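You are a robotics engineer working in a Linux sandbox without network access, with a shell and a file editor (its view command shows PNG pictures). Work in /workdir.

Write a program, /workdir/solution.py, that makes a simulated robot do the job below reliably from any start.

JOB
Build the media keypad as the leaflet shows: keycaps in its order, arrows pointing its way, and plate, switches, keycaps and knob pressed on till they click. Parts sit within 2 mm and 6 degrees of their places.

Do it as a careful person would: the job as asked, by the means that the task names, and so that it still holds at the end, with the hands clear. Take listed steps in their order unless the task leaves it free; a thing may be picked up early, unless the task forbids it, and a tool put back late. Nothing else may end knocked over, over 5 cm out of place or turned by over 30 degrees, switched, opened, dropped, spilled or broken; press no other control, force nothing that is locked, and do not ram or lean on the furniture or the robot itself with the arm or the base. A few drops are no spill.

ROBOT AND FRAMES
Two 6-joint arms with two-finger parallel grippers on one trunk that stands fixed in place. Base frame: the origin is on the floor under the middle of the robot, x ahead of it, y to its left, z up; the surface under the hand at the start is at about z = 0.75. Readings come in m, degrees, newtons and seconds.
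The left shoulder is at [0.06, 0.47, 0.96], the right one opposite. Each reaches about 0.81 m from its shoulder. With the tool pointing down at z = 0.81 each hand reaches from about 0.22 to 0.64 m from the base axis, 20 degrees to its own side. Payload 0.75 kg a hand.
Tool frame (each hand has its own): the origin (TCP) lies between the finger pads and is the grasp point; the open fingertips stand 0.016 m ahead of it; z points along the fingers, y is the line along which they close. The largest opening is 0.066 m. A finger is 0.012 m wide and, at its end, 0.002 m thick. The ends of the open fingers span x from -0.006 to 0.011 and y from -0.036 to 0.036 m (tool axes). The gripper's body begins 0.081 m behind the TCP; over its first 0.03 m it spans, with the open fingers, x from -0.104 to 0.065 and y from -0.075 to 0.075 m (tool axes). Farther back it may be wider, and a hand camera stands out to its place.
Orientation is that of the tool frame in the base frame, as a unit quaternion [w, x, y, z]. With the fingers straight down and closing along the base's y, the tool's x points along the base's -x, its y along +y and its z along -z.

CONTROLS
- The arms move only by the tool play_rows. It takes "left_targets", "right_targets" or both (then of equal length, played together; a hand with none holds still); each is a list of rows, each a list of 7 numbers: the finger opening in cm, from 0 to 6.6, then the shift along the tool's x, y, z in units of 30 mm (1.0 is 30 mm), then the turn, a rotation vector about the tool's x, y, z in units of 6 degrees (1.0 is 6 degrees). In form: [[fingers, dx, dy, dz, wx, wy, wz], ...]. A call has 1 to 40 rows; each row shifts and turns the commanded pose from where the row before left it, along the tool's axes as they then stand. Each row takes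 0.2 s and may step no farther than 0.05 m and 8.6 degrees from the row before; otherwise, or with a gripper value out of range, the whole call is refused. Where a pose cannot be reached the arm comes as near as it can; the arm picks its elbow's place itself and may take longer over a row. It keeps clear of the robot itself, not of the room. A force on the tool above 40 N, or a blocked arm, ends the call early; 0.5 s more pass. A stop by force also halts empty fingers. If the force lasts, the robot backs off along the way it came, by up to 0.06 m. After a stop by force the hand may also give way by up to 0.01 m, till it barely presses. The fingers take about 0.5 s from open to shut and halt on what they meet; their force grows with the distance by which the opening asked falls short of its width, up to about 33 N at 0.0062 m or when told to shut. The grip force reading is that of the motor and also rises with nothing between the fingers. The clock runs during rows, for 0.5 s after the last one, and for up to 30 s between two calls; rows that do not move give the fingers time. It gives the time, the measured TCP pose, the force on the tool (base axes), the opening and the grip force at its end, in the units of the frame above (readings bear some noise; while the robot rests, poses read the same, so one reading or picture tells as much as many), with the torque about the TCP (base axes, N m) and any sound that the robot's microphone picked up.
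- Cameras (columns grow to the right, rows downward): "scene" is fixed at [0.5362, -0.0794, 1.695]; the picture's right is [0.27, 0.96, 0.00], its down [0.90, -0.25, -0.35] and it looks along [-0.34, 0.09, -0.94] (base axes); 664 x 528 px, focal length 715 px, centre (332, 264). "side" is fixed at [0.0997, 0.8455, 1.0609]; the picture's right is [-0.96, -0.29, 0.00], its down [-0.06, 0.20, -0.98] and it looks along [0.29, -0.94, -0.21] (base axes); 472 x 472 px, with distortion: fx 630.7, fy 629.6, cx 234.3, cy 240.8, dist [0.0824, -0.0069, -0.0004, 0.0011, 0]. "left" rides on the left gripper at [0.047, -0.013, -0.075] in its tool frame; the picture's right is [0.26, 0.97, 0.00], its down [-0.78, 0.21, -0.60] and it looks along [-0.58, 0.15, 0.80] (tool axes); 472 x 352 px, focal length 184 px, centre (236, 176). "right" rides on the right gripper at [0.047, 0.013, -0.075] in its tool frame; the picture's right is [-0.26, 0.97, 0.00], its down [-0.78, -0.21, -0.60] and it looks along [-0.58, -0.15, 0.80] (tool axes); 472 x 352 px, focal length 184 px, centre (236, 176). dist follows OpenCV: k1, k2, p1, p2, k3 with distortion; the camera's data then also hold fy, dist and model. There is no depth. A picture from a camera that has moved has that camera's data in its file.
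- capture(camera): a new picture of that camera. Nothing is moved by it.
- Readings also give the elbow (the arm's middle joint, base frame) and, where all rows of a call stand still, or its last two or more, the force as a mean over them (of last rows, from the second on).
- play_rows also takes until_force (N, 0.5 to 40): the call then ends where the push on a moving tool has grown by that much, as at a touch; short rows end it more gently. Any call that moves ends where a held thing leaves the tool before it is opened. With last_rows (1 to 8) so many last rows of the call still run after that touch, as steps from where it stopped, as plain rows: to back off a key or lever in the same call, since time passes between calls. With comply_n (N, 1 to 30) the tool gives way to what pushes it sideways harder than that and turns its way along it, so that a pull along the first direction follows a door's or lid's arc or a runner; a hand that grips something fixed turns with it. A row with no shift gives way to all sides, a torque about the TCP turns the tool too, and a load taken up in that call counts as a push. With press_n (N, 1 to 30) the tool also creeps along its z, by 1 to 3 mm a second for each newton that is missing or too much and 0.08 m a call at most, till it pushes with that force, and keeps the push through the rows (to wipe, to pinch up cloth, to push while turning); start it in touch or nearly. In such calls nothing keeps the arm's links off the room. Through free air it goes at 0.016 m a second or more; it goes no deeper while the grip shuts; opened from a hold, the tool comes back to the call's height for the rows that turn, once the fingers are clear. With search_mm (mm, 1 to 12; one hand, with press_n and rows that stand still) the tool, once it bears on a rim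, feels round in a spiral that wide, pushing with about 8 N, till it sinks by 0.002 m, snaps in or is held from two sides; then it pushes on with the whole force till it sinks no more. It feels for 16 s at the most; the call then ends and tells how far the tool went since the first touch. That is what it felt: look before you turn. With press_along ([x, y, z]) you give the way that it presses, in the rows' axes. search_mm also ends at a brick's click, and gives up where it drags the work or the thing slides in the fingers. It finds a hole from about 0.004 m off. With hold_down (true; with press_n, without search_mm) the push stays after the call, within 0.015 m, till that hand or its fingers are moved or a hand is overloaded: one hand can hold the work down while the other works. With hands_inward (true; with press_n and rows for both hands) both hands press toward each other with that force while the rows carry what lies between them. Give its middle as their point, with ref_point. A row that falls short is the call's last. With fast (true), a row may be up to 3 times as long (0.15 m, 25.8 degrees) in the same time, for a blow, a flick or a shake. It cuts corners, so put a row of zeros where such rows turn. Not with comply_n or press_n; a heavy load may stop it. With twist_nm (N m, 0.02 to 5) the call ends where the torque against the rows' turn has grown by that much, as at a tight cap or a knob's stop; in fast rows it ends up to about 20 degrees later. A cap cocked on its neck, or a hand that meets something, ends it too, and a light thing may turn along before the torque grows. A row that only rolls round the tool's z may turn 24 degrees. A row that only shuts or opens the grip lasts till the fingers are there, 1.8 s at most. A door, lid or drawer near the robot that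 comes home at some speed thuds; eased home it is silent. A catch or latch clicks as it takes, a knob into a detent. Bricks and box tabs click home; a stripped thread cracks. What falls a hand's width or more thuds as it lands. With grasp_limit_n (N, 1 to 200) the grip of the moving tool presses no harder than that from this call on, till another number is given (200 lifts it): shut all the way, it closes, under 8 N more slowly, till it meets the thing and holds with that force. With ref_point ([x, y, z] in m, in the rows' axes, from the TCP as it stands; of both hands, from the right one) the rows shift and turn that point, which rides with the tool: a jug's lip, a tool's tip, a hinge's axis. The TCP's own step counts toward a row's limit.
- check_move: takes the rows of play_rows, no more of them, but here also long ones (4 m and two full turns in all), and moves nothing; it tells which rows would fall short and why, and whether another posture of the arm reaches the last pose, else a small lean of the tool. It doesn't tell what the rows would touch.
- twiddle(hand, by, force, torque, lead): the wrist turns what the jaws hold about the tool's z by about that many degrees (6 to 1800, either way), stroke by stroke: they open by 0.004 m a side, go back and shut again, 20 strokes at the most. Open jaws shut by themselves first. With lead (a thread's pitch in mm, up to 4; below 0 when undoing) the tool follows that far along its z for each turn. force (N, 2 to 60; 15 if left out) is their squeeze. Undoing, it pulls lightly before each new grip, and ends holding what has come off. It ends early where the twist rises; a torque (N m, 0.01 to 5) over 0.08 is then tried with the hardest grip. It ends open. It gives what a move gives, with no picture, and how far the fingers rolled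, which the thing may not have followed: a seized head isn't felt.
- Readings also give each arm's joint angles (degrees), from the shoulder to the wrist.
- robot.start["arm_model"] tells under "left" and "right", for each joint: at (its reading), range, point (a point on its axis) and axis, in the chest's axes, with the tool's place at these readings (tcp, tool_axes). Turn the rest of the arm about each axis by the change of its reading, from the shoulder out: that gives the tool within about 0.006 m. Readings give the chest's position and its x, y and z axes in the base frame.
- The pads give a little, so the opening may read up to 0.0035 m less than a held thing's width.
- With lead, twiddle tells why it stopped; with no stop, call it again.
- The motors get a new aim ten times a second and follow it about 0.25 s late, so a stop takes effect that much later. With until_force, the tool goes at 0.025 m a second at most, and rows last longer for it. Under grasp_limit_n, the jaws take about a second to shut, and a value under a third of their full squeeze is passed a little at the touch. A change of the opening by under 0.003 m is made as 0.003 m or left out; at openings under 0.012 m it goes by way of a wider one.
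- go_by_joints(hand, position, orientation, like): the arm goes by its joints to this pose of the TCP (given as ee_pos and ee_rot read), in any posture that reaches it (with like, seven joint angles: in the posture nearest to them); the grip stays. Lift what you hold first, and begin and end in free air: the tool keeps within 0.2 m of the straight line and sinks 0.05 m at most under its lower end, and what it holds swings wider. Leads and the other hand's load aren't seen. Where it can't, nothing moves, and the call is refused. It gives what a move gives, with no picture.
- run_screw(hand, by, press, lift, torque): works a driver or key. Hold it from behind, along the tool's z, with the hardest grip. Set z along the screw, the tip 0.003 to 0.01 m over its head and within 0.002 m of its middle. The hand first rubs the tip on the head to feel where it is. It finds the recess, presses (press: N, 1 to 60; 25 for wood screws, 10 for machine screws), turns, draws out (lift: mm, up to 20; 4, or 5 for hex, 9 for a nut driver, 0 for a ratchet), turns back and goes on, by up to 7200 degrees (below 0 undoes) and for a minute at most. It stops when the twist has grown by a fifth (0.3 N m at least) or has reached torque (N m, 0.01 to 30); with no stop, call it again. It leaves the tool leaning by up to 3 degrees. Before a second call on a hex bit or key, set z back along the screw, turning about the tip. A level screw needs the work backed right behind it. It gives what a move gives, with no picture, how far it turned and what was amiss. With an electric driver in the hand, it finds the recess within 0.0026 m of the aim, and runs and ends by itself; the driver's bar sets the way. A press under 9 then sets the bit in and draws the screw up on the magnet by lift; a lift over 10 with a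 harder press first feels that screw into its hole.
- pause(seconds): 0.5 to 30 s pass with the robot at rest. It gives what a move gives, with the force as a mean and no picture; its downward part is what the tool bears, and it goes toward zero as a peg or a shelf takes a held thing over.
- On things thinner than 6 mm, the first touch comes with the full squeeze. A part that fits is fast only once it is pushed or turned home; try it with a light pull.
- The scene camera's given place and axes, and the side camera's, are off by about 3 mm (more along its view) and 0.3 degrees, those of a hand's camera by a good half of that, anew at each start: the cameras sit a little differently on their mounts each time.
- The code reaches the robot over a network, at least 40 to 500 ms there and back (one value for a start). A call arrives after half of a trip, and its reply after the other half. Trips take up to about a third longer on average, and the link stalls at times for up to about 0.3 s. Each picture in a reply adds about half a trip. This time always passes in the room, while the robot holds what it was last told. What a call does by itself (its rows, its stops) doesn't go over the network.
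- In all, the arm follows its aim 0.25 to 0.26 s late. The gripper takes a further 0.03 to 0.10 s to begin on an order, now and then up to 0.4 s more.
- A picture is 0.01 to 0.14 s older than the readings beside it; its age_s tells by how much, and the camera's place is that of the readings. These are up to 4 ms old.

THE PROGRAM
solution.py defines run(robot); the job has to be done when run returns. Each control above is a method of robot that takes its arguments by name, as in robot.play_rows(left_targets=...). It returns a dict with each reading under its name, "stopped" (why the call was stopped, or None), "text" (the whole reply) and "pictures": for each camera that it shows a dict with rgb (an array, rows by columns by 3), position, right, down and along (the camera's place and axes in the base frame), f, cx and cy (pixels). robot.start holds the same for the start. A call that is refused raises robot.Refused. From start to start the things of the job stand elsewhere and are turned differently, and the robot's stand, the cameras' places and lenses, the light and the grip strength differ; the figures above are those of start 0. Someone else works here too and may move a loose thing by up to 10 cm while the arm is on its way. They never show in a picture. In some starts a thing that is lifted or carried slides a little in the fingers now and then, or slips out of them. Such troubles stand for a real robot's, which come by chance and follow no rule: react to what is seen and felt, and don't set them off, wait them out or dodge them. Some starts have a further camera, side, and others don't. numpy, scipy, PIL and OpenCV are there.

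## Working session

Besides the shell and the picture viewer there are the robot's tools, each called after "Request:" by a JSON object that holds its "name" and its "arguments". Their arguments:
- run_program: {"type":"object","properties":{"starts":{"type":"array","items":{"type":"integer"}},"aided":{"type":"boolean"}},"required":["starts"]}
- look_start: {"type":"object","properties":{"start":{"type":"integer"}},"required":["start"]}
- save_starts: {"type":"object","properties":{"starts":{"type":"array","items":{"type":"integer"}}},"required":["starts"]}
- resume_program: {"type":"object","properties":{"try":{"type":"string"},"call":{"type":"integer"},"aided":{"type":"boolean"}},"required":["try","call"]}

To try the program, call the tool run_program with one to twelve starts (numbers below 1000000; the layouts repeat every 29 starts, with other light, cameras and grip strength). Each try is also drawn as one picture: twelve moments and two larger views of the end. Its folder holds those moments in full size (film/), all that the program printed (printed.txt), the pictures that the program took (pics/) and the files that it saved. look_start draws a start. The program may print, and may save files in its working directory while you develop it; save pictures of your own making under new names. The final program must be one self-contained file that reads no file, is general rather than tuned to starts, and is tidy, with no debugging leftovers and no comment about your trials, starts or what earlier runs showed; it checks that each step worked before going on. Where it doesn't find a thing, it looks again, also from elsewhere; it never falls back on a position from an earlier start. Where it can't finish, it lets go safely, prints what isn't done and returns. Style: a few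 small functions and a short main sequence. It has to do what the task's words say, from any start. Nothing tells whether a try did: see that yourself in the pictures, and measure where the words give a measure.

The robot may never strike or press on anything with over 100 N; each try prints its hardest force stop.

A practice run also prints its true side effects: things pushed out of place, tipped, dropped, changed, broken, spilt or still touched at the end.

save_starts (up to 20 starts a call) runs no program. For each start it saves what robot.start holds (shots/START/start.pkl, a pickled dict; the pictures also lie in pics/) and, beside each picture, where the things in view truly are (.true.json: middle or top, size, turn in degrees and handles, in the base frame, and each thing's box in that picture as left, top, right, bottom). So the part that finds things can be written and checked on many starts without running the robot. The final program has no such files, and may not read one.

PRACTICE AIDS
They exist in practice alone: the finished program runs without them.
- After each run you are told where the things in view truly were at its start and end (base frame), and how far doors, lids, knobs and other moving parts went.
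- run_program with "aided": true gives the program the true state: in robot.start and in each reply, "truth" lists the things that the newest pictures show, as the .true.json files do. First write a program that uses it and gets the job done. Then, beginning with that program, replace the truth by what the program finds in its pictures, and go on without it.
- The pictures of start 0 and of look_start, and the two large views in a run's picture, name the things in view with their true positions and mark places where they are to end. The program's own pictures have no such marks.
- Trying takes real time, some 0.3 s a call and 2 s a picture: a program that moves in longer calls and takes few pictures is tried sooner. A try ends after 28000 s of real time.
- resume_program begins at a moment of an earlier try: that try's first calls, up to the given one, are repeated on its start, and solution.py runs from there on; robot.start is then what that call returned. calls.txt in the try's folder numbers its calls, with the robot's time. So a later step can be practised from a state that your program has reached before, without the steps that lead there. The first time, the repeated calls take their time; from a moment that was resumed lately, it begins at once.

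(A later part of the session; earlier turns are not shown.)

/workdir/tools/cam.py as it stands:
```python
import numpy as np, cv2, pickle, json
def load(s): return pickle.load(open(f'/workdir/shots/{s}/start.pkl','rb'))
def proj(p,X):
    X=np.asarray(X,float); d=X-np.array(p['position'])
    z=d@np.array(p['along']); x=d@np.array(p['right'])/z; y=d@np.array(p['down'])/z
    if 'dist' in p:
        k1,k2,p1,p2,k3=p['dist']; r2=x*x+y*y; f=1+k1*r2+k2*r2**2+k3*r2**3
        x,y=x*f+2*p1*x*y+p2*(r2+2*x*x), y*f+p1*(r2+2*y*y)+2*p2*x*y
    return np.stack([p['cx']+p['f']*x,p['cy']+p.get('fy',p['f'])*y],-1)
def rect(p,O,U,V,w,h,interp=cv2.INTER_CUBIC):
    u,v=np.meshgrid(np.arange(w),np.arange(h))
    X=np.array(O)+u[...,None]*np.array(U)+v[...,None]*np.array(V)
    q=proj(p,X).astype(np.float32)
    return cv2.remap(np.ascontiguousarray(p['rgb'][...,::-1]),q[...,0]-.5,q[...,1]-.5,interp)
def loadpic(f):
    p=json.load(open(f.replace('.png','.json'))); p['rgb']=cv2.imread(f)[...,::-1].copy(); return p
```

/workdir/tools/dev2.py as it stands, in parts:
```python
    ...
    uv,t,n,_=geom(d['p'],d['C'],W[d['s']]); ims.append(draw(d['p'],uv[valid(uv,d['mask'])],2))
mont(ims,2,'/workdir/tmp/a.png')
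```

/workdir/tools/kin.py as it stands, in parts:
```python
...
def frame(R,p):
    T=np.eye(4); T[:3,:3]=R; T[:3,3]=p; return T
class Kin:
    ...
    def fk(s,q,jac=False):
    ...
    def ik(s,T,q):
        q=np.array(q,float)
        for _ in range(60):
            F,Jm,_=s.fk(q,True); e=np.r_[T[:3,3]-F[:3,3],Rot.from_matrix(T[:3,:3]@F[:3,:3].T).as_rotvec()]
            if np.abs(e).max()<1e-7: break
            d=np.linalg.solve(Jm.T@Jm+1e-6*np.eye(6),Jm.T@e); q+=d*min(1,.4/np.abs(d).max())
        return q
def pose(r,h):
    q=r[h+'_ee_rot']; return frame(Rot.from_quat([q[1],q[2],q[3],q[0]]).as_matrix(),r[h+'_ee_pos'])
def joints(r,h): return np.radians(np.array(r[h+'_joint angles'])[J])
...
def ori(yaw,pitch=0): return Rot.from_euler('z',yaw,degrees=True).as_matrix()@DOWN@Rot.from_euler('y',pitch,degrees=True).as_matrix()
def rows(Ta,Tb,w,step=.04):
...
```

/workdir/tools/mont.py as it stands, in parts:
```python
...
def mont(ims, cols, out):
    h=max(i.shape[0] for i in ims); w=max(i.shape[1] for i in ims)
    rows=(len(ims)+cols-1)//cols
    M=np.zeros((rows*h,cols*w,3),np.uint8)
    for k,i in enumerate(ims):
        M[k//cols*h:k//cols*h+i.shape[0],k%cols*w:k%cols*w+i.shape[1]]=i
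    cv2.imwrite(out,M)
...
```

Request:
{"name": "run_program", "arguments": {"starts": [11]}}

```text
start 11: the program ran to its end; ended at 34 s after 39 calls; force stops 0; side effects: none; picture: runs/006_start11/film.png
truly, at the start (base frame, m): keypad case middle [0.395, 0.11, 0.774], turned -90.0 degrees; keypad circuit board middle [0.385, 0.305, 0.779], turned -90.0 degrees; switch plate middle [0.295, 0.305, 0.771], turned -90.0 degrees; key switch middle [0.381, 0.001, 0.768], turned 171.0 degrees; key switch middle [0.345, -0.117, 0.768], turned -145.0 degrees; key switch middle [0.376, -0.158, 0.768], turned 86.0 degrees; key switch middle [0.237, -0.083, 0.768], turned 12.0 degrees; key switch middle [0.28, -0.198, 0.758], turned 12.0 degrees; keycap middle [0.307, 0.051, 0.765], turned -9.0 degrees; keycap middle [0.443, 0.02, 0.765], turned 129.0 degrees; keycap middle [0.461, 0.087, 0.754], turned -179.0 degrees; keycap middle [0.243, 0.072, 0.765], turned -136.0 degrees; keycap middle [0.328, -0.174, 0.765], turned 126.0 degrees; knurled knob middle [0.433, -0.101, 0.769], turned -124.0 degrees; project board middle [0.34, 0.11, 0.759], turned -90.0 degrees; leaflet middle [0.568, 0.11, 0.883], turned -90.0 degrees
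truly, at the end (base frame, m): keypad case middle [0.395, 0.11, 0.774], turned -90.0 degrees; keypad circuit board middle [0.385, 0.305, 0.779], turned -90.0 degrees; switch plate middle [0.295, 0.305, 0.771], turned -90.0 degrees; key switch middle [0.381, 0.001, 0.768], turned 171.0 degrees; key switch middle [0.345, -0.117, 0.768], turned -145.0 degrees; key switch middle [0.376, -0.158, 0.768], turned 86.0 degrees; key switch middle [0.237, -0.083, 0.768], turned 12.0 degrees; key switch middle [0.28, -0.198, 0.758], turned 12.0 degrees; keycap middle [0.307, 0.051, 0.765], turned -9.0 degrees; keycap middle [0.443, 0.02, 0.765], turned 129.0 degrees; keycap middle [0.461, 0.087, 0.754], turned -179.0 degrees; keycap middle [0.243, 0.072, 0.765], turned -136.0 degrees; keycap middle [0.328, -0.174, 0.765], turned 126.0 degrees; knurled knob middle [0.433, -0.101, 0.769], turned -124.0 degrees; project board middle [0.34, 0.11, 0.759], turned -90.0 degrees; leaflet middle [0.568, 0.11, 0.883], turned -90.0 degrees
.51  0.2  -0.18  0.1   0.05 -0.44] [-7.8, 7.7, 0.5]
x3.6 24.0 [ 0.5 -1.8  0.9] [ 0.14  0.16 -0.47 -0.1   0.24  0.18] [-0.47  0.24 -0.22  0.1   0.06 -0.52] [-6.4, 6.9, 0.1]
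x4.0 24.7 [ 0.7 -1.7  0.9] [ 0.11  0.17 -0.49 -0.1   0.25  0.16] [-0.48  0.27 -0.28  0.1   0.09 -0.53] [-6.5, 5.7, 1.3]
x4.4 25.7 [ 1.9 -2.   2. ] [-0.05  0.23 -0.84  0.08  0.52 -0.32] [-0.36  0.25 -0.01 -0.08 -0.16 -0.09] [-7.3, 7.8, 0.5]
x4.8 26.4 [ 2.  -1.9  2. ] [-0.07  0.23 -0.84  0.08  0.52 -0.34] [-0.38  0.3  -0.09 -0.08 -0.12 -0.11] [-4.1, 3.6, 1.9]
x5.2 27.2 [ 2.  -1.6  1.3] [-0.13  0.3  -0.81  0.18  0.5  -0.44] [-0.36  0.28 -0.2  -0.18 -0.06 -0.04] [-8.1, 7.3, 0.6]
x5.6 27.9 [ 2.2 -1.8  1.5] [-0.09  0.28 -0.82  0.08  0.45 -0.36] [-0.43  0.33 -0.26 -0.09  0.01 -0.16] [-6.8, 7.1, 1.4]
x6.0 28.7 [ 3.7 -1.2  1.6] [-0.28  0.36 -0.99  0.08  0.53 -0.55] [-0.28  0.3  -0.18 -0.09 -0.03 -0.01] [-6.5, 6.5, 0.4]
x6.4 29.4 [ 3.8 -1.3  1.6] [-0.28  0.39 -1.03  0.08  0.55 -0.55] [-0.32  0.32 -0.21 -0.09 -0.02 -0.05] [-6.1, 6.1, 1.0]
x6.8 30.2 [ 4.  -1.3  1.6] [-0.33  0.36 -0.98  0.17  0.44 -0.53] [-0.3   0.39 -0.34 -0.17  0.12 -0.11] [-6.6, 6.4, 0.7]
x7.2 30.9 [ 4.2 -1.5  2.1] [-0.34  0.36 -1.09  0.17  0.55 -0.65] [-0.34  0.43 -0.31 -0.17  0.05 -0.03] [-7.8, 7.1, 0.6]
x7.6 31.7 [ 4.3 -1.5  2.1] [-0.35  0.37 -1.11  0.17  0.56 -0.65] [-0.36  0.47 -0.37 -0.17  0.07 -0.05] [-6.7, 7.5, 1.2]
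x8.0 32.5 [ 4.5 -1.5  2.1] [-0.37  0.4  -1.15  0.17  0.58 -0.67] [-0.38  0.49 -0.41 -0.17  0.09 -0.07] [-8.0, 7.5, 1.2]
x8.4 33.2 [ 5.4 -1.3  1.5] [-0.43  0.58 -1.33  0.08  0.67 -0.7 ] [-0.35  0.36 -0.3  -0.09  0.03 -0.08] [-7.0, 6.8, 0.4]
x8.8 34.0 [ 5.9 -1.   1.5] [-0.54  0.54 -1.27  0.17  0.56 -0.84] [-0.28  0.44 -0.44 -0.17  0.18  0.02] [-7.3, 6.6, 0.6]
time: 1.6
left_ee_pos: [0.3593, 0.1154, 0.8547]
left_ee_rot: [0.004, 0.003, 1.0, -0.004]
left_wrist_force: [0.7, -1.5, 4.3]
left_wrist_torque: [0.03, 0.11, 0.01]
left_width: 0.0659
left_grasp_force: 0.2
left_joint angles: [49.9, 28.8, 0.0, 89.0, -0.1, 61.7, 49.5]
left_elbow: [0.1871, 0.3198, 1.1942]
right_ee_pos: [0.2664, -0.1144, 1.0684]
right_ee_rot: [-0.005, -0.003, 1.0, -0.01]
right_wrist_force: [-0.7, -1.2, -1.2]
right_wrist_torque: [0.11, 0.0, 0.03]
right_width: 0.0659
right_grasp_force: 0.0
right_joint angles: [59.9, 11.2, 0.0, 74.0, 0.0, 96.1, 59.6]
right_elbow: [0.1179, -0.369, 1.2431]
left joints allow a turn about the tool's z of: [220.0, -120.0]
chest position: [-0.0002, -0.0, 0.96]
chest axes: [[1.0, 0.0, 0.0], [0.0, 1.0, 0.0], [0.0, 0.0, 1.0]]
```

```bash
cd /workdir; head -39 $(ls -d runs/* | tail -1)/printed.txt
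```

```text
go 1.6 [-0.7 -4.6  4.7] [ 0.46 -0.29 -0.51 -0.06  0.15  0.14] [-0.46  0.29  0.51  0.06 -0.15 -0.14] [0.7, -1.5, 4.3]
zero 2.3 [-0.7 -4.5  2.9] [ 0.44 -0.05 -0.55 -0.04  0.11  0.12] [-0.44  0.05  0.55  0.04 -0.11 -0.12] [-1.2, 0.1, 3.1]
zero 3.1 [-0.7 -4.4  2.8] [ 0.44 -0.05 -0.52 -0.04  0.08  0.11] [-0.44  0.05  0.52  0.04 -0.08 -0.11] [-1.7, 0.6, 2.8]
zero 3.8 [-0.6 -4.3  2.7] [ 0.42 -0.04 -0.51 -0.04  0.07  0.1 ] [-0.42  0.04  0.51  0.04 -0.07 -0.1 ] [-1.7, 0.5, 2.7]
zero 4.6 [-0.6 -4.2  2.6] [ 0.41 -0.05 -0.48 -0.04  0.04  0.09] [-0.41  0.05  0.48  0.04 -0.04 -0.09] [-1.7, 0.4, 2.8]
pause 6.1 [-0.6 -4.1  2.4] [ 0.4  -0.04 -0.45 -0.04  0.    0.08] [-0.4   0.04  0.45  0.04 -0.   -0.08] [-1.8, 0.7, 2.7]
pause 7.7 [-0.6 -3.8  1.9] [ 0.41  0.02 -0.44 -0.13  0.03  0.24] [-0.41 -0.02  0.44  0.13 -0.03 -0.24] [-1.4, 1.0, 2.7]
zero5 9.4 [-0.5 -3.7  1.7] [ 0.39  0.03 -0.42 -0.13 -0.01  0.23] [-0.39 -0.03  0.42  0.13  0.01 -0.23] [-1.5, 0.4, 2.5]
zero5 11.2 [-0.5 -3.5  1.5] [ 0.38  0.02 -0.37 -0.13 -0.05  0.21] [-0.38 -0.02  0.37  0.13  0.05 -0.21] [-1.7, 1.2, 2.7]
tiny 11.9 [-0.5 -3.5  1.4] [ 0.38  0.03 -0.36 -0.13 -0.07  0.21] [-0.38 -0.03  0.36  0.13  0.07 -0.21] [-1.3, 1.3, 3.0]
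tiny 12.7 [-0.5 -3.6  1.6] [ 0.39  0.03 -0.4  -0.13 -0.03  0.22] [-0.39 -0.03  0.4   0.13  0.03 -0.22] [-2.4, 0.9, 2.1]
tiny 13.4 [-0.4 -3.6  1.5] [ 0.38  0.05 -0.41 -0.13 -0.04  0.21] [-0.38 -0.05  0.41  0.13  0.04 -0.21] [-1.5, 1.5, 2.2]
tiny 14.2 [-0.4 -3.5  1.5] [ 0.37  0.04 -0.39 -0.13 -0.05  0.2 ] [-0.37 -0.03  0.39  0.13  0.05 -0.2 ] [-1.7, 1.2, 2.2]
tiny 14.9 [-0.4 -3.4  1.4] [ 0.36  0.03 -0.36 -0.13 -0.07  0.19] [-0.36 -0.03  0.36  0.13  0.07 -0.19] [-1.5, 1.0, 2.3]
tiny 15.7 [-0.4 -3.4  1.3] [ 0.39  0.09 -0.44 -0.21  0.04  0.26] [-0.39 -0.09  0.44  0.21 -0.04 -0.27] [-1.1, 1.3, 1.9]
tiny 16.4 [-0.4 -3.3  1.2] [ 0.38  0.09 -0.41 -0.21  0.02  0.26] [-0.38 -0.09  0.41  0.21 -0.02 -0.26] [-2.0, 0.8, 2.6]
tiny 17.2 [-0.4 -3.3  1.2] [ 0.38  0.09 -0.41 -0.21  0.02  0.26] [-0.38 -0.09  0.41  0.21 -0.02 -0.26] [-1.8, 1.8, 1.4]
x0.4 17.9 [-0.4 -3.3  1.1] [ 0.38  0.1  -0.41 -0.21  0.    0.26] [-0.42 -0.05  0.33  0.21  0.03 -0.3 ] [-1.0, 1.2, 1.8]
x0.8 18.7 [-0.5 -3.   1.1] [ 0.33  0.09 -0.4  -0.11  0.07  0.16] [-0.41 -0.    0.24  0.11 -0.   -0.23] [-3.1, 1.5, 1.0]
x1.2 19.4 [-0.4 -3.   1. ] [ 0.32  0.11 -0.41 -0.11  0.06  0.15] [-0.44  0.02  0.18  0.11  0.04 -0.26] [-2.8, 2.2, 1.6]
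x1.6 20.2 [-0.4 -3.   1. ] [ 0.32  0.11 -0.41 -0.11  0.06  0.15] [-0.47  0.07  0.1   0.11  0.07 -0.3 ] [-3.0, 3.4, 1.8]
x2.0 21.0 [-0.4 -2.8  1. ] [ 0.34  0.14 -0.46 -0.2   0.17  0.32] [-0.53  0.08  0.07  0.2  -0.01 -0.51] [-3.9, 4.3, 0.8]
x2.4 21.7 [-0.3 -2.8  1. ] [ 0.33  0.15 -0.48 -0.2   0.18  0.31] [-0.56  0.12  0.01  0.2   0.02 -0.54] [-5.0, 3.2, 0.3]
x2.8 22.5 [-0.3 -2.8  1. ] [ 0.33  0.15 -0.48 -0.2   0.18  0.31] [-0.59  0.16 -0.07  0.2   0.05 -0.57] [-4.6, 4.4, 0.1]
x3.2 23.2 [ 0.  -2.1  0.8] [ 0.21  0.15 -0.44 -0.1   0.21  0.14] [-0.51  0.2  -0.18  0.1   0.05 -0.44] [-7.8, 7.7, 0.5]
x3.6 24.0 [ 0.5 -1.8  0.9] [ 0.14  0.16 -0.47 -0.1   0.24  0.18] [-0.47  0.24 -0.22  0.1   0.06 -0.52] [-6.4, 6.9, 0.1]
x4.0 24.7 [ 0.7 -1.7  0.9] [ 0.11  0.17 -0.49 -0.1   0.25  0.16] [-0.48  0.27 -0.28  0.1   0.09 -0.53] [-6.5, 5.7, 1.3]
x4.4 25.7 [ 1.9 -2.   2. ] [-0.05  0.23 -0.84  0.08  0.52 -0.32] [-0.36  0.25 -0.01 -0.08 -0.16 -0.09] [-7.3, 7.8, 0.5]
x4.8 26.4 [ 2.  -1.9  2. ] [-0.07  0.23 -0.84  0.08  0.52 -0.34] [-0.38  0.3  -0.09 -0.08 -0.12 -0.11] [-4.1, 3.6, 1.9]
x5.2 27.2 [ 2.  -1.6  1.3] [-0.13  0.3  -0.81  0.18  0.5  -0.44] [-0.36  0.28 -0.2  -0.18 -0.06 -0.04] [-8.1, 7.3, 0.6]
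x5.6 27.9 [ 2.2 -1.8  1.5] [-0.09  0.28 -0.82  0.08  0.45 -0.36] [-0.43  0.33 -0.26 -0.09  0.01 -0.16] [-6.8, 7.1, 1.4]
x6.0 28.7 [ 3.7 -1.2  1.6] [-0.28  0.36 -0.99  0.08  0.53 -0.55] [-0.28  0.3  -0.18 -0.09 -0.03 -0.01] [-6.5, 6.5, 0.4]
x6.4 29.4 [ 3.8 -1.3  1.6] [-0.28  0.39 -1.03  0.08  0.55 -0.55] [-0.32  0.32 -0.21 -0.09 -0.02 -0.05] [-6.1, 6.1, 1.0]
x6.8 30.2 [ 4.  -1.3  1.6] [-0.33  0.36 -0.98  0.17  0.44 -0.53] [-0.3   0.39 -0.34 -0.17  0.12 -0.11] [-6.6, 6.4, 0.7]
x7.2 30.9 [ 4.2 -1.5  2.1] [-0.34  0.36 -1.09  0.17  0.55 -0.65] [-0.34  0.43 -0.31 -0.17  0.05 -0.03] [-7.8, 7.1, 0.6]
x7.6 31.7 [ 4.3 -1.5  2.1] [-0.35  0.37 -1.11  0.17  0.56 -0.65] [-0.36  0.47 -0.37 -0.17  0.07 -0.05] [-6.7, 7.5, 1.2]
x8.0 32.5 [ 4.5 -1.5  2.1] [-0.37  0.4  -1.15  0.17  0.58 -0.67] [-0.38  0.49 -0.41 -0.17  0.09 -0.07] [-8.0, 7.5, 1.2]
x8.4 33.2 [ 5.4 -1.3  1.5] [-0.43  0.58 -1.33  0.08  0.67 -0.7 ] [-0.35  0.36 -0.3  -0.09  0.03 -0.08] [-7.0, 6.8, 0.4]
x8.8 34.0 [ 5.9 -1.   1.5] [-0.54  0.54 -1.27  0.17  0.56 -0.84] [-0.28  0.44 -0.44 -0.17  0.18  0.02] [-7.3, 6.6, 0.6]
```

```bash
cd /workdir; cat > solution.py <<'E'
import sys; sys.path.insert(0,'/workdir/tools')
from kin import *
import pickle
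np.set_printoptions(precision=2,suppress=True,linewidth=170)
def run(robot):
    log=[]; h='left'; rng=np.random.default_rng(0)
    S={'T':pose(robot.start,h)}
    k=Kin(robot.start,h)
    def path(Ts,tag=''):
        rr=[]
        for T in Ts: rr+=rows(S['T'],T,.066); S['T']=T
        r=robot.play_rows(left_targets=rr); log.append((tag,Ts,r)); return r
    def state(r): P=pose(r,h); return P,k.ik(P,joints(r,h))
    r=path([frame(ori(0),[.36,.15,.85])])
    for mode in ('dither','dither2','db','ramp'):
        for t in range(8):
            T0=frame(ori(rng.uniform(-60,60)),np.array([.36,.17,.85])+rng.uniform(-.04,.04,3)*[1,1,.3]); r=path([T0],'go'); P,q=state(r); q0=k.ik(T0,q); out=[(P[:3,3]-T0[:3,3])*1000]
            if mode.startswith('dither'):
                A=np.radians([.9,1.3,.9,.6,.6,.8]); n=12; rep=1 if mode=='dither' else 2; bias=np.zeros(6)
                for it in range(2):
                    r=path([k.fk(q0+bias+A*(-1)**i*(1-i/n)) for i in range(n+1) for _ in range(rep)],mode); P,q=state(r); out.append((P[:3,3]-T0[:3,3])*1000); bias+=q0-q
            if mode=='db':
                db=np.radians([.35,.5,.3,.1,.1,.1]); tol=np.radians([.04,.05,.06,.1,.1,.3])
                for it in range(4):
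                    e=q0-q; r=path([k.fk(np.where(np.abs(e)>tol,q0+np.sign(e)*db,q0))],mode); P,q=state(r); out.append((P[:3,3]-T0[:3,3])*1000)
            if mode=='ramp':
                qc=q0.copy(); db=np.radians([.3,.4,.25,.05,.05,.1]); tol=np.radians([.04,.05,.06,.1,.1,.3])
                for it in range(4):
                    e=q0-q; lead=(qc-q)*np.sign(e)
                    qc=np.where(np.abs(e)>tol,q+np.sign(e)*np.maximum(lead,db)+.7*e,q)
                    r=path([k.fk(qc)],mode); P,q=state(r); out.append((P[:3,3]-T0[:3,3])*1000)
            print(mode,*[np.round(o,1) for o in out])
    pickle.dump((robot.start,log),open('log.pkl','wb'))
    print('\n'*60)
E
```

```text
(no output)
```

Request:
{"name": "run_program", "arguments": {"starts": [11]}}

```text
start 11: the program ran to its end; ended at 241 s after 129 calls; force stops 0; side effects: none; picture: runs/007_start11/film.png
truly, at the start (base frame, m): keypad case middle [0.395, 0.11, 0.774], turned -90.0 degrees; keypad circuit board middle [0.385, 0.305, 0.779], turned -90.0 degrees; switch plate middle [0.295, 0.305, 0.771], turned -90.0 degrees; key switch middle [0.381, 0.001, 0.768], turned 171.0 degrees; key switch middle [0.345, -0.117, 0.768], turned -145.0 degrees; key switch middle [0.376, -0.158, 0.768], turned 86.0 degrees; key switch middle [0.237, -0.083, 0.768], turned 12.0 degrees; key switch middle [0.28, -0.198, 0.758], turned 12.0 degrees; keycap middle [0.307, 0.051, 0.765], turned -9.0 degrees; keycap middle [0.443, 0.02, 0.765], turned 129.0 degrees; keycap middle [0.461, 0.087, 0.754], turned -179.0 degrees; keycap middle [0.243, 0.072, 0.765], turned -136.0 degrees; keycap middle [0.328, -0.174, 0.765], turned 126.0 degrees; knurled knob middle [0.433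, -0.101, 0.769], turned -124.0 degrees; project board middle [0.34, 0.11, 0.759], turned -90.0 degrees; leaflet middle [0.568, 0.11, 0.883], turned -90.0 degrees
truly, at the end (base frame, m): keypad case middle [0.395, 0.11, 0.774], turned -90.0 degrees; keypad circuit board middle [0.385, 0.305, 0.779], turned -90.0 degrees; switch plate middle [0.295, 0.305, 0.771], turned -90.0 degrees; key switch middle [0.381, 0.001, 0.768], turned 171.0 degrees; key switch middle [0.345, -0.117, 0.768], turned -145.0 degrees; key switch middle [0.376, -0.158, 0.768], turned 86.0 degrees; key switch middle [0.237, -0.083, 0.768], turned 12.0 degrees; key switch middle [0.28, -0.198, 0.758], turned 12.0 degrees; keycap middle [0.307, 0.051, 0.765], turned -9.0 degrees; keycap middle [0.443, 0.02, 0.765], turned 129.0 degrees; keycap middle [0.461, 0.087, 0.754], turned -179.0 degrees; keycap middle [0.243, 0.072, 0.765], turned -136.0 degrees; keycap middle [0.328, -0.174, 0.765], turned 126.0 degrees; knurled knob middle [0.433, -0.101, 0.769], turned -124.0 degrees; project board middle [0.34, 0.11, 0.759], turned -90.0 degrees; leaflet middle [0.568, 0.11, 0.883], turned -90.0 degrees
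dither [ 3.9 -2.   5.3] [-1.9 -1.3 -1.7] [ 1.4  1.  -1.7]
dither [-4.   0.3 -8.1] [-2.  -1.  -3.1] [-0.1 -0.2 -0.3]
dither [ 0.1 -5.4  4.8] [-1.3 -1.7 -2. ] [ 0.3  0.  -1.5]
dither [ 2.4  0.  -3.4] [-0.8 -0.6 -1.2] [ 0.9 -1.4 -0.1]
dither [-3.9 -1.4  2.3] [-0.7 -1.  -1.7] [-0.7 -0.8 -1.3]
dither [ 1.9 -0.6 -3.4] [-1.2 -1.4 -1.7] [ 0.5  0.9 -0.7]
dither [-1.9 -2.5 -3.7] [-0.6 -0.7 -1.3] [-1.3 -0.8 -0.1]
dither [-0.9  1.2  1.7] [-2.4 -0.6 -1.3] [-0.2 -0.2 -1.1]
dither2 [0.1 1.7 1.6] [-1.8 -1.  -2.4] [ 0.9 -0.2 -0.6]
dither2 [-2.6 -3.8 -4.7] [-0.7 -3.3 -1. ] [ 0.6  1.1 -0.2]
dither2 [ 0.2 -1.  -4.4] [-1.9 -0.6 -1. ] [ 2.4 -0.9 -0.3]
dither2 [-4.4 -2.4  1.6] [-1.8 -1.8 -1.5] [ 0.8  0.3 -0.5]
dither2 [-2.4 -4.2 -4.9] [-2.1 -1.8 -1.1] [0.8 0.8 1.4]
dither2 [ 1.3 -1.  -3.1] [-1.3 -2.1 -0.9] [-0.2  1.3  0.6]
dither2 [-3.7 -2.3  2.1] [-1.6 -1.2 -2.1] [-0.2 -0.4  0.2]
dither2 [ 0.5 -1.1 -5.5] [-0.8 -0.9 -0.6] [-0.2 -0.4 -0.9]
db [-2.8 -1.2  1.7] [-0.9  0.2 -0.3] [-0.9 -1.  -0.4] [-0.8 -1.3 -0.4] [-0.8 -1.2 -0.3]
db [ 1.6 -0.9 -3.4] [-0.9 -1.7 -0.5] [-2.2 -0.2 -0.7] [-1.6 -0.2 -0.6] [-1.  -0.9 -0.5]
db [-3.8 -1.2  1.8] [-1.4 -1.1 -0.7] [-1.3 -0.7 -0.7] [-1.2 -0.7 -0.6] [-1.1 -0.6 -0.6]
db [-1.8 -3.4 -5.3] [-1.3 -1.9 -2.5] [-1.9 -1.  -2.4] [-1.5 -1.2 -2.2] [-1.4 -1.2 -2.1]
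db [ 0.4 -0.  -5.2] [-1.7 -1.1 -3. ] [-1.8 -1.8 -2.1] [-1.6 -0.8 -2. ] [-1.4 -1.  -1.2]
db [-4.7 -2.8 -1.4] [-1.6 -1.1 -0.8] [-0.6 -0.6 -0.8] [-1.1 -0.8 -0.7] [-1.2 -0.8 -0.5]
db [-1.9 -4.  -4.2] [-1.4 -2.  -3. ] [-1.7 -1.7 -2.6] [-1.1 -1.1 -2. ] [-1.4 -0.8 -2.3]
db [-4.3 -3.3  1.2] [-2.  -1.9 -0.8] [-1.8 -1.2 -0.8] [-1.3 -0.8 -0.7] [-1.2 -0.8 -0.6]
ramp [-2.7 -0.1  1.3] [-0.9 -1.3  0.4] [-0.6 -0.3  0.4] [-0.8 -0.6  0.5] [-0.4 -1.7  0.4]
ramp [ 0.9 -1.4 -4.2] [ 0.2 -0.8 -1.4] [-0.6  0.1 -0.5] [-0.6  0.1 -0.4] [-0.4 -0.2 -0.2]
ramp [-0.5  1.3  1.3] [-1.5 -0.4  0.3] [-0.1  0.2  0.7] [-0.6 -1.1  0.2] [-0.5 -1.1  0.1]
ramp [-1.9 -5.2  4.1] [-0.6 -2.2  0.7] [-2.3  1.6 -2.1] [-0.3  0.8 -1.5] [-0.7  0.6 -1.4]
ramp [ 1.4 -0.5 -3.3] [ 0.1 -0.7 -1.9] [-0.2 -0.4 -0.6] [ 0.   0.5 -0.4] [ 0.7 -0.1  0.1]
ramp [-0.7 -4.5  4. ] [-0.6 -2.1  1.5] [-2.6  0.3 -1.7] [-0.3  0.7 -1.3] [-0.2 -0.9 -0.9]
ramp [-3.6 -2.1  0.3] [-2.4 -1.4 -1. ] [-0.4  0.2 -0.5] [ 0.4 -0.5 -0.3] [-1.   0.  -0.2]
ramp [ 2.6 -1.9  1.7] [-0.3 -0.8 -0.7] [-2.5 -0.6 -2. ] [-0.5 -0.8 -0.4] [ 0.2 -1.7 -0.2]
```

```bash
cd /workdir; head -32 $(ls -d runs/* | tail -1)/printed.txt
```

```text
dither [ 3.9 -2.   5.3] [-1.9 -1.3 -1.7] [ 1.4  1.  -1.7]
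dither [-4.   0.3 -8.1] [-2.  -1.  -3.1] [-0.1 -0.2 -0.3]
dither [ 0.1 -5.4  4.8] [-1.3 -1.7 -2. ] [ 0.3  0.  -1.5]
dither [ 2.4  0.  -3.4] [-0.8 -0.6 -1.2] [ 0.9 -1.4 -0.1]
dither [-3.9 -1.4  2.3] [-0.7 -1.  -1.7] [-0.7 -0.8 -1.3]
dither [ 1.9 -0.6 -3.4] [-1.2 -1.4 -1.7] [ 0.5  0.9 -0.7]
dither [-1.9 -2.5 -3.7] [-0.6 -0.7 -1.3] [-1.3 -0.8 -0.1]
dither [-0.9  1.2  1.7] [-2.4 -0.6 -1.3] [-0.2 -0.2 -1.1]
dither2 [0.1 1.7 1.6] [-1.8 -1.  -2.4] [ 0.9 -0.2 -0.6]
dither2 [-2.6 -3.8 -4.7] [-0.7 -3.3 -1. ] [ 0.6  1.1 -0.2]
dither2 [ 0.2 -1.  -4.4] [-1.9 -0.6 -1. ] [ 2.4 -0.9 -0.3]
dither2 [-4.4 -2.4  1.6] [-1.8 -1.8 -1.5] [ 0.8  0.3 -0.5]
dither2 [-2.4 -4.2 -4.9] [-2.1 -1.8 -1.1] [0.8 0.8 1.4]
dither2 [ 1.3 -1.  -3.1] [-1.3 -2.1 -0.9] [-0.2  1.3  0.6]
dither2 [-3.7 -2.3  2.1] [-1.6 -1.2 -2.1] [-0.2 -0.4  0.2]
dither2 [ 0.5 -1.1 -5.5] [-0.8 -0.9 -0.6] [-0.2 -0.4 -0.9]
db [-2.8 -1.2  1.7] [-0.9  0.2 -0.3] [-0.9 -1.  -0.4] [-0.8 -1.3 -0.4] [-0.8 -1.2 -0.3]
db [ 1.6 -0.9 -3.4] [-0.9 -1.7 -0.5] [-2.2 -0.2 -0.7] [-1.6 -0.2 -0.6] [-1.  -0.9 -0.5]
db [-3.8 -1.2  1.8] [-1.4 -1.1 -0.7] [-1.3 -0.7 -0.7] [-1.2 -0.7 -0.6] [-1.1 -0.6 -0.6]
db [-1.8 -3.4 -5.3] [-1.3 -1.9 -2.5] [-1.9 -1.  -2.4] [-1.5 -1.2 -2.2] [-1.4 -1.2 -2.1]
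db [ 0.4 -0.  -5.2] [-1.7 -1.1 -3. ] [-1.8 -1.8 -2.1] [-1.6 -0.8 -2. ] [-1.4 -1.  -1.2]
db [-4.7 -2.8 -1.4] [-1.6 -1.1 -0.8] [-0.6 -0.6 -0.8] [-1.1 -0.8 -0.7] [-1.2 -0.8 -0.5]
db [-1.9 -4.  -4.2] [-1.4 -2.  -3. ] [-1.7 -1.7 -2.6] [-1.1 -1.1 -2. ] [-1.4 -0.8 -2.3]
db [-4.3 -3.3  1.2] [-2.  -1.9 -0.8] [-1.8 -1.2 -0.8] [-1.3 -0.8 -0.7] [-1.2 -0.8 -0.6]
ramp [-2.7 -0.1  1.3] [-0.9 -1.3  0.4] [-0.6 -0.3  0.4] [-0.8 -0.6  0.5] [-0.4 -1.7  0.4]
ramp [ 0.9 -1.4 -4.2] [ 0.2 -0.8 -1.4] [-0.6  0.1 -0.5] [-0.6  0.1 -0.4] [-0.4 -0.2 -0.2]
ramp [-0.5  1.3  1.3] [-1.5 -0.4  0.3] [-0.1  0.2  0.7] [-0.6 -1.1  0.2] [-0.5 -1.1  0.1]
ramp [-1.9 -5.2  4.1] [-0.6 -2.2  0.7] [-2.3  1.6 -2.1] [-0.3  0.8 -1.5] [-0.7  0.6 -1.4]
ramp [ 1.4 -0.5 -3.3] [ 0.1 -0.7 -1.9] [-0.2 -0.4 -0.6] [ 0.   0.5 -0.4] [ 0.7 -0.1  0.1]
ramp [-0.7 -4.5  4. ] [-0.6 -2.1  1.5] [-2.6  0.3 -1.7] [-0.3  0.7 -1.3] [-0.2 -0.9 -0.9]
ramp [-3.6 -2.1  0.3] [-2.4 -1.4 -1. ] [-0.4  0.2 -0.5] [ 0.4 -0.5 -0.3] [-1.   0.  -0.2]
ramp [ 2.6 -1.9  1.7] [-0.3 -0.8 -0.7] [-2.5 -0.6 -2. ] [-0.5 -0.8 -0.4] [ 0.2 -1.7 -0.2]
```

```bash
cd /workdir; python3 - <<'E'
import sys; sys.path.insert(0,'tools')
from cam import *; from kin import *
np.set_printoptions(precision=2,suppress=True,linewidth=170)
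start,log=pickle.load(open('runs/007_start11/log.pkl','rb'))
k=Kin(start,'left'); h='left'; R={}; last=None
for tag,Ts,r in log:
    j=joints(r,h); q=k.ik(pose(r,h),j); c=k.ik(Ts[-1],q); R.setdefault(tag,[]).append(np.r_[np.degrees(q-c),np.degrees(q-j)])
    if tag in('db',) and len(R[tag])<21: print('dc',np.degrees(c-last[0]),'dq',np.degrees(q-last[1]),'q-c',np.degrees(q-c))
    last=(c,q)
for t in R: print(t,np.mean(R[t],0),np.std(R[t],0))
E
```

```text
dc [-0.35  0.5  -0.3  -0.1  -0.   -0.1 ] dq [-0.35  0.34 -0.15  0.15 -0.   -0.65] q-c [ 0.27 -0.56  0.48  0.46 -0.05 -0.01]
dc [ 0.7  0.  -0.  -0.   0.   0.1] dq [ 0.16  0.28 -0.46 -0.14  0.4   0.12] q-c [-0.27 -0.28  0.02  0.32  0.35  0.01]
dc [-0.7 -1.   0.6  0.  -0.1 -0. ] dq [ 0.   -0.05  0.08  0.04 -0.19 -0.01] q-c [ 0.43  0.67 -0.51  0.35  0.26 -0.01]
dc [ 0.  0. -0. -0.  0.  0.] dq [-0.01 -0.02  0.01 -0.    0.01 -0.01] q-c [ 0.42  0.65 -0.49  0.35  0.27 -0.01]
dc [ 0.35 -0.5   0.3  -0.1  -0.1   0.  ] dq [ 0.4  -0.75  0.53 -0.13 -0.28  0.25] q-c [-0.12  0.61 -0.37  0.21 -0.01  0.03]
dc [-0.7 -0.   0.   0.   0.2 -0. ] dq [-0.02  0.02  0.01  0.03  0.54 -0.04] q-c [ 0.55  0.63 -0.36  0.23  0.33 -0.01]
dc [ 0.   0.  -0.3 -0.  -0.2  0. ] dq [-0.03  0.   -0.03 -0.09 -0.06  0.02] q-c [ 0.53  0.64 -0.09  0.15  0.46  0.01]
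dc [-0.  -0.   0.3  0.1  0.  -0. ] dq [-0.01 -0.04  0.04  0.04 -0.32  0.08] q-c [ 0.52  0.59 -0.34  0.09  0.14  0.09]
dc [-0.35  0.5  -0.3  -0.1  -0.1   0.1 ] dq [-0.21  0.61 -0.51 -0.02  0.06  0.26] q-c [ 0.48 -0.33  0.15  0.35  0.34 -0.17]
dc [-0.  -1.   0.6  0.  -0.  -0.1] dq [-0.01  0.01 -0.02 -0.1   0.08  0.05] q-c [ 0.47  0.68 -0.46  0.24  0.42 -0.02]
dc [-0.  0. -0. -0.  0.  0.] dq [-0.01  0.   -0.03 -0.    0.02 -0.01] q-c [ 0.46  0.69 -0.49  0.24  0.44 -0.03]
dc [ 0.  0. -0. -0.  0.  0.] dq [-0.02  0.   -0.   -0.    0.   -0.02] q-c [ 0.44  0.69 -0.49  0.24  0.44 -0.05]
dc [-0.35 -0.5   0.3  -0.1  -0.    0.1 ] dq [-0.2  -0.55  0.3  -0.   -0.08  0.39] q-c [ 0.51  0.87 -0.35  0.49 -0.16 -0.1 ]
dc [ 0.   0.  -0.3  0.   0.1 -0.1] dq [-0.01  0.05 -0.11 -0.1   0.46  0.04] q-c [ 0.5   0.92 -0.16  0.39  0.21  0.05]
dc [-0.   0.   0.3 -0.  -0.2 -0. ] dq [-0.01 -0.04  0.02  0.   -0.14  0.1 ] q-c [ 0.49  0.88 -0.44  0.39  0.26  0.15]
dc [ 0.  0. -0. -0.  0.  0.] dq [-0.05 -0.04  0.05  0.1  -0.09 -0.1 ] q-c [ 0.44  0.84 -0.39  0.49  0.17  0.05]
dc [ 0.35 -0.5   0.3  -0.1  -0.    0.1 ] dq [ 0.37 -0.45  0.26 -0.16 -0.02  0.46] q-c [-0.12  0.91 -0.31  0.2  -0.09  0.  ]
dc [-0.7 -0.  -0.3  0.  -0.  -0.1] dq [ 0.12 -0.05 -0.11 -0.12  0.11  0.08] q-c [ 0.71  0.85 -0.12  0.08  0.03  0.18]
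dc [0.  0.  0.3 0.1 0.  0. ] dq [-0.19 -0.12  0.18  0.18 -0.1   0.07] q-c [ 0.52  0.73 -0.24  0.17 -0.08  0.25]
dc [ 0.  -0.  -0.6 -0.1 -0.   0. ] dq [ 0.03  0.02 -0.21 -0.07  0.29 -0.08] q-c [0.54 0.75 0.15 0.2  0.22 0.17]
 [ 0.5  -0.06 -0.94 -0.11  0.6   0.68  0.05  0.01 -0.02 -0.07 -0.07  0.05] [0. 0. 0. 0. 0. 0. 0. 0. 0. 0. 0. 0.]
go [ 0.16  0.24 -0.16  0.26  0.08  0.03 -0.    0.01 -0.01  0.01 -0.01 -0.  ] [0.31 0.64 0.48 0.16 0.24 0.45 0.04 0.04 0.07 0.06 0.08 0.06]
dither [ 0.16  0.39 -0.15  0.18  0.11 -0.01  0.03  0.01 -0.01 -0.02  0.02  0.01] [0.07 0.14 0.12 0.11 0.17 0.14 0.03 0.04 0.05 0.05 0.06 0.08]
dither2 [ 0.16  0.31 -0.23  0.25  0.18  0.06  0.    0.02  0.01 -0.02 -0.02  0.01] [0.06 0.1  0.1  0.13 0.2  0.19 0.05 0.04 0.06 0.06 0.09 0.09]
db [ 0.43  0.57 -0.2   0.3   0.2   0.1  -0.01 -0.    0.    0.02 -0.02 -0.02] [0.21 0.43 0.27 0.14 0.16 0.15 0.04 0.04 0.06 0.06 0.07 0.07]
ramp [ 0.26  0.21  0.03  0.27 -0.1   0.03  0.01  0.01 -0.02  0.   -0.   -0.  ] [0.31 0.53 0.35 0.19 0.21 0.18 0.04 0.03 0.04 0.07 0.05 0.08]
```

```bash
cd /workdir; cat > solution.py <<'E'
import sys; sys.path.insert(0,'/workdir/tools')
from kin import *
import pickle,time
np.set_printoptions(precision=2,suppress=True,linewidth=170)
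def run(robot):
    f=open('out.txt','w'); h='left'; rng=np.random.default_rng(0)
    k=Kin(robot.start,h)
    def state(r): P=pose(r,h); return P,k.ik(P,joints(r,h))
    def gj(q):
        T=k.fk(q); x=Rot.from_matrix(T[:3,:3]).as_quat(); d=np.degrees(q)
        return robot.go_by_joints(hand=h,position=T[:3,3].tolist(),orientation=[x[3],x[0],x[1],x[2]],like=[d[0],d[1],0,*d[2:]])
    q=joints(robot.start,h)
    for t in range(7):
        T0=frame(ori(rng.uniform(-60,60)),np.array([.36,.17,.85])+rng.uniform(-.04,.04,3)*[1,1,.3]); q0=k.ik(T0,q); t0=time.time(); r=gj(q0); P,q=state(r); out=[(P[:3,3]-T0[:3,3])*1000]; ts=[r['time']]; e0=np.degrees(q-q0)
        qc=q0.copy(); db=np.radians([.3,.4,.25,.05,.05,.1]); tol=np.radians([.04,.05,.06,.1,.1,.3])
        for it in range(4):
            e=q0-q; lead=(qc-q)*np.sign(e)
            if t>1: qc=np.where(np.abs(e)>tol,q+np.sign(e)*np.maximum(lead,db)+.7*e,q)
            r=gj(qc); P,q=state(r); out.append((P[:3,3]-T0[:3,3])*1000); ts.append(r['time'])
        print(e0,*[np.round(o,1) for o in out],np.diff(ts),round(time.time()-t0,1),file=f)
    print(r['text'][:150],file=f)
    def show(tag,r): print(tag,r['time'],pose(r,h)[:3,3]*1000,r['left_wrist_force'],r['left_width'],r['left_grasp_force'],r['stopped'],[l for l in r['text'].split('\n') if not l.startswith(('left','right','chest','time'))],file=f)
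    T0=frame(ori(0),[.30,.17,.80]); show('gj',gj(k.ik(T0,q)))
    show('shut',robot.play_rows(left_targets=[[0,0,0,0,0,0,0]]))
    robot.capture(camera='left')
    show('touch',robot.play_rows(left_targets=[[0,0,0,.15,0,0,0]]*12,until_force=3))
    for i in range(2): show('zero',robot.play_rows(left_targets=[[0,0,0,0,0,0,0]]*2))
    for i in range(5): show('down3',robot.play_rows(left_targets=[[0,0,0,.1,0,0,0]]))
    for p in (5,15,30): show('press%d'%p,robot.play_rows(left_targets=[[0,0,0,0,0,0,0]]*10,press_n=p)); show('zero',robot.play_rows(left_targets=[[0,0,0,0,0,0,0]]*2))
    for i in range(5): show('up5',robot.play_rows(left_targets=[[0,0,0,-.1667,0,0,0]]))
    show('gj',gj(k.ik(T0,q)))
    show('search',robot.play_rows(left_targets=[[0,0,0,0,0,0,0]]*10,press_n=15,search_mm=3))
    show('gj',gj(k.ik(T0,q)))
E
```

```text
(no output)
```

Request:
{"name": "run_program", "arguments": {"starts": [11]}}

```text
start 11: the program ran to its end; ended at 74 s after 60 calls; force stops 1, the hardest at 41 N; side effects: none; picture: runs/008_start11/film.png
truly, at the start (base frame, m): keypad case middle [0.395, 0.11, 0.774], turned -90.0 degrees; keypad circuit board middle [0.385, 0.305, 0.779], turned -90.0 degrees; switch plate middle [0.295, 0.305, 0.771], turned -90.0 degrees; key switch middle [0.381, 0.001, 0.768], turned 171.0 degrees; key switch middle [0.345, -0.117, 0.768], turned -145.0 degrees; key switch middle [0.376, -0.158, 0.768], turned 86.0 degrees; key switch middle [0.237, -0.083, 0.768], turned 12.0 degrees; key switch middle [0.28, -0.198, 0.758], turned 12.0 degrees; keycap middle [0.307, 0.051, 0.765], turned -9.0 degrees; keycap middle [0.443, 0.02, 0.765], turned 129.0 degrees; keycap middle [0.461, 0.087, 0.754], turned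 -179.0 degrees; keycap middle [0.243, 0.072, 0.765], turned -136.0 degrees; keycap middle [0.328, -0.174, 0.765], turned 126.0 degrees; knurled knob middle [0.433, -0.101, 0.769], turned -124.0 degrees; project board middle [0.34, 0.11, 0.759], turned -90.0 degrees; leaflet middle [0.568, 0.11, 0.883], turned -90.0 degrees
truly, at the end (base frame, m): keypad case middle [0.395, 0.11, 0.774], turned -90.0 degrees; keypad circuit board middle [0.385, 0.305, 0.779], turned -90.0 degrees; switch plate middle [0.295, 0.305, 0.771], turned -90.0 degrees; key switch middle [0.381, 0.001, 0.768], turned 171.0 degrees; key switch middle [0.345, -0.117, 0.768], turned -145.0 degrees; key switch middle [0.376, -0.158, 0.768], turned 86.0 degrees; key switch middle [0.237, -0.083, 0.768], turned 12.0 degrees; key switch middle [0.28, -0.198, 0.758], turned 12.0 degrees; keycap middle [0.307, 0.051, 0.765], turned -9.0 degrees; keycap middle [0.443, 0.02, 0.765], turned 129.0 degrees; keycap middle [0.461, 0.087, 0.754], turned -179.0 degrees; keycap middle [0.243, 0.072, 0.765], turned -136.0 degrees; keycap middle [0.328, -0.174, 0.765], turned 126.0 degrees; knurled knob middle [0.433, -0.101, 0.769], turned -124.0 degrees; project board middle [0.34, 0.11, 0.759], turned -90.0 degrees; leaflet middle [0.568, 0.11, 0.883], turned -90.0 degrees
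```

```bash
cd /workdir; cat $(ls -d runs/* | tail -1)/out.txt
```

```text
[ 0.23  0.47 -0.11  0.1   0.37 -0.52] [-2.6 -0.1 -3.1] [-2.6 -0.1 -3.6] [-2.5  0.  -3.6] [-2.5  0.1 -3.7] [-2.6  0.3 -3.9] [0.8 0.7 0.8 0.7] 3.0
[ 0.08  1.54  0.78 -0.17 -0.02 -0.23] [ -5.9   5.1 -15.2] [ -5.8   5.  -15. ] [ -5.7   4.9 -14.9] [ -5.6   4.8 -14.7] [ -5.3   4.8 -14.5] [0.7 0.8 0.7 0.8] 2.8
[ 0.25  1.3   0.28  0.11 -0.11  0.22] [ -4.7   1.  -11. ] [-4.3  2.1 -7.8] [-1.9  1.5 -3.1] [-0.5  1.1 -1.5] [0.2 0.3 0.9] [0.7 0.8 0.7 0.8] 3.1
[-0.37  1.58 -0.04  0.1   0.1  -0.4 ] [ -0.8   4.  -10.4] [-0.6  1.7 -2.8] [-0.7  1.5 -2.6] [-0.3  1.1 -0.3] [-0.5  0.9 -0.2] [0.8 0.8 0.7 0.8] 3.6
[ 0.36  0.18  1.31 -0.02 -0.51  0.22] [-6.6  3.1 -7.1] [-0.8  0.8 -1.9] [-2.5  2.5 -4.5] [-3.2  2.8 -4.7] [-2.   1.6 -3.3] [0.8 0.8 0.7 0.8] 3.1
[-0.32  1.56  0.13 -0.05  0.01  0.36] [ -1.    4.5 -11.2] [-1.7  2.6 -5.2] [-0.7  0.7 -0.7] [-1.8  1.4 -5.8] [-1.   2.1 -5.3] [0.8 0.8 0.8 0.7] 3.9
[ 0.43  1.5   0.16 -0.18 -0.26  0.01] [ -3.7   0.1 -10.8] [-3.   1.5 -5.4] [-0.7  1.4 -1.1] [-0.1  0.8  0.2] [-1.5  0.6 -4.5] [0.8 0.7 0.8 0.8] 3.4
time: 30.8
left_ee_pos: [0.3492, 0.2104, 0.857]
left_ee_rot: [-0.005, -0.123, 0.992, 0.003]
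left_wrist_force: [-3.2, 2.0, 2.5]
left_wrist_torque: [0.1
gj 31.8 [299.9 171.5 798.1] [1.8, -1.8, 4.3] 0.0659 0.1 None []
shut 32.9 [300.1 171.9 796.9] [0.6, -1.3, 2.4] 0.0 25.9 None []
touch 34.9 [299.9 171.6 777.1] [0.9, -1.6, 0.5] 0.0 26.1 stopped in row 7 (left hand): the force on the tool changed by as much as was asked; the commanded pose now lies on the row's line, as far along as the tool got ["stopped in row 7 (left hand): the force on the tool changed by as much as was asked; the commanded pose now lies on the row's line, as far along as the tool got"]
zero 35.9 [299.9 171.6 777.2] [1.0, -0.9, -0.4] 0.0 25.6 None []
zero 36.9 [300.  171.7 777.2] [2.1, -1.1, -1.1] 0.0 25.4 None []
down3 37.6 [300.1 171.5 777.1] [-1.7, 2.8, 4.8] 0.0 26.0 None []
down3 38.4 [300.2 171.5 777.1] [-3.3, 5.4, 10.9] 0.0 26.3 None []
down3 39.1 [300.3 171.5 777. ] [-4.1, 4.8, 17.3] 0.0 25.8 None []
down3 39.9 [300.3 171.4 777. ] [-4.3, 6.1, 25.0] 0.0 25.8 None []
down3 40.6 [300.4 171.4 777. ] [-5.6, 8.3, 31.1] 0.0 25.5 None []
press5 43.2 [300.3 171.4 777.1] [-2.9, 3.4, 9.2] 0.0 25.6 None []
zero 44.1 [300.3 171.4 777.1] [-2.3, 3.3, 8.7] 0.0 25.3 None []
press15 46.7 [300.3 171.4 777. ] [-5.0, 5.9, 17.7] 0.0 26.1 None []
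zero 47.6 [300.4 171.3 777. ] [-4.0, 6.6, 17.9] 0.0 25.5 None []
press30 49.0 [299.9 169.  777.4] [0.3, -1.7, 0.0] 0.0 0.0 stopped in row 5 (left hand): the force on the tool passed its limit at 41 N (the readings are from after the stop); the commanded pose is now the measured one ['stops so far: 1, the hardest at 41 N', 'stopped in row 5 (left hand): the force on the tool passed its limit at 41 N (the readings are from after the stop); the commanded pose is now the measured one']
zero 50.0 [299.9 169.2 777.4] [-1.8, 0.4, 0.4] 0.0 0.1 None ['stops so far: 1, the hardest at 41 N']
up5 50.7 [298.4 171.5 777.4] [1.3, -2.5, -5.6] 0.0 0.0 None ['stops so far: 1, the hardest at 41 N']
up5 51.5 [298.1 172.2 781.5] [2.8, -3.0, -5.9] 0.0 0.2 None ['stops so far: 1, the hardest at 41 N']
up5 52.2 [297.9 172.7 786.4] [2.0, -2.4, -6.3] 0.0 0.0 None ['stops so far: 1, the hardest at 41 N']
up5 53.0 [297.2 173.2 790.7] [0.0, -1.9, -5.7] 0.0 0.0 None ['stops so far: 1, the hardest at 41 N']
up5 53.7 [297.  173.8 795.5] [0.4, -0.6, -5.5] 0.0 0.0 None ['stops so far: 1, the hardest at 41 N']
gj 54.5 [297.6 171.9 795.8] [-0.8, -1.5, 2.1] 0.0 0.0 None ['stops so far: 1, the hardest at 41 N']
search 72.8 [297.9 171.1 777.2] [1.6, 0.5, 11.0] 0.0 0.0 None ['the left tool went since the first touch: [0.0002, -0.0001, 0.0]', 'stops so far: 1, the hardest at 41 N']
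gj 73.7 [295.3 174.5 787.5] [1.7, -4.0, -5.1] 0.0 0.0 None ['stops so far: 1, the hardest at 41 N']
```

```bash
cd /workdir; python3 - <<'E'
import sys; sys.path.insert(0,'tools')
from cam import *; from kin import *; from mont import mont
def grid(im,x0,z0,r,step=.02,sx=1):
    h,w=im.shape[:2]
    for v in np.arange(-.3,1.2,step):
        u=int(round((v-x0)/r*sx)); 
        if 0<=u<w: cv2.line(im,(u,0),(u,h),(0,160,255) if abs(v)>1e-6 else (0,0,255),1); cv2.putText(im,'%d'%round(v*1000),(u+1,10),0,.33,(0,255,255),1)
        u=int(round((v-z0)/r))
        if 0<=u<h: cv2.line(im,(0,u),(w,u),(0,160,255) if abs(v)>1e-6 else (0,0,255),1); cv2.putText(im,'%d'%round(v*1000),(1,u-1),0,.33,(0,255,255),1)
    return im
ims=[]; c=[]
for s in range(40):
    d=load(s); p=d['pictures']['side']
    for h in('left','right'):
        T=pose(d,h); v=T[:3,:3].T@(p['position']-T[:3,3]-T[:3,2]*-.08); v/=np.linalg.norm(v); u=proj(p,T[:3,3]-.2*T[:3,2])
        if 60<u[0]<400 and u[1]>0: c.append((abs(v[1]),abs(v[0]),s,h))
c.sort(); 
for sel,ax in ((c[-1],0),(c[-3],0),(max(c,key=lambda e:e[1]),1)):
    _,_,s,h=sel; print(sel); d=load(s); p=d['pictures']['side']; T=pose(d,h); r=.0005
    im=rect(p,T[:3,3]-.15*T[:3,ax]-.26*T[:3,2],T[:3,ax]*r,T[:3,2]*r,520,600); im=(255*(im/255.)**.55).astype(np.uint8); ims.append(grid(im,-.15,-.26,r))
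mont(ims,3,'tmp/a.png')
E
```

```text
(np.float64(0.997071509060925), np.float64(0.0026585517977595684), 18, 'right')
(np.float64(0.9767679582904323), np.float64(0.18037717649673732), 5, 'right')
(np.float64(0.5175658920407441), np.float64(0.8524021938143835), 39, 'right')
```

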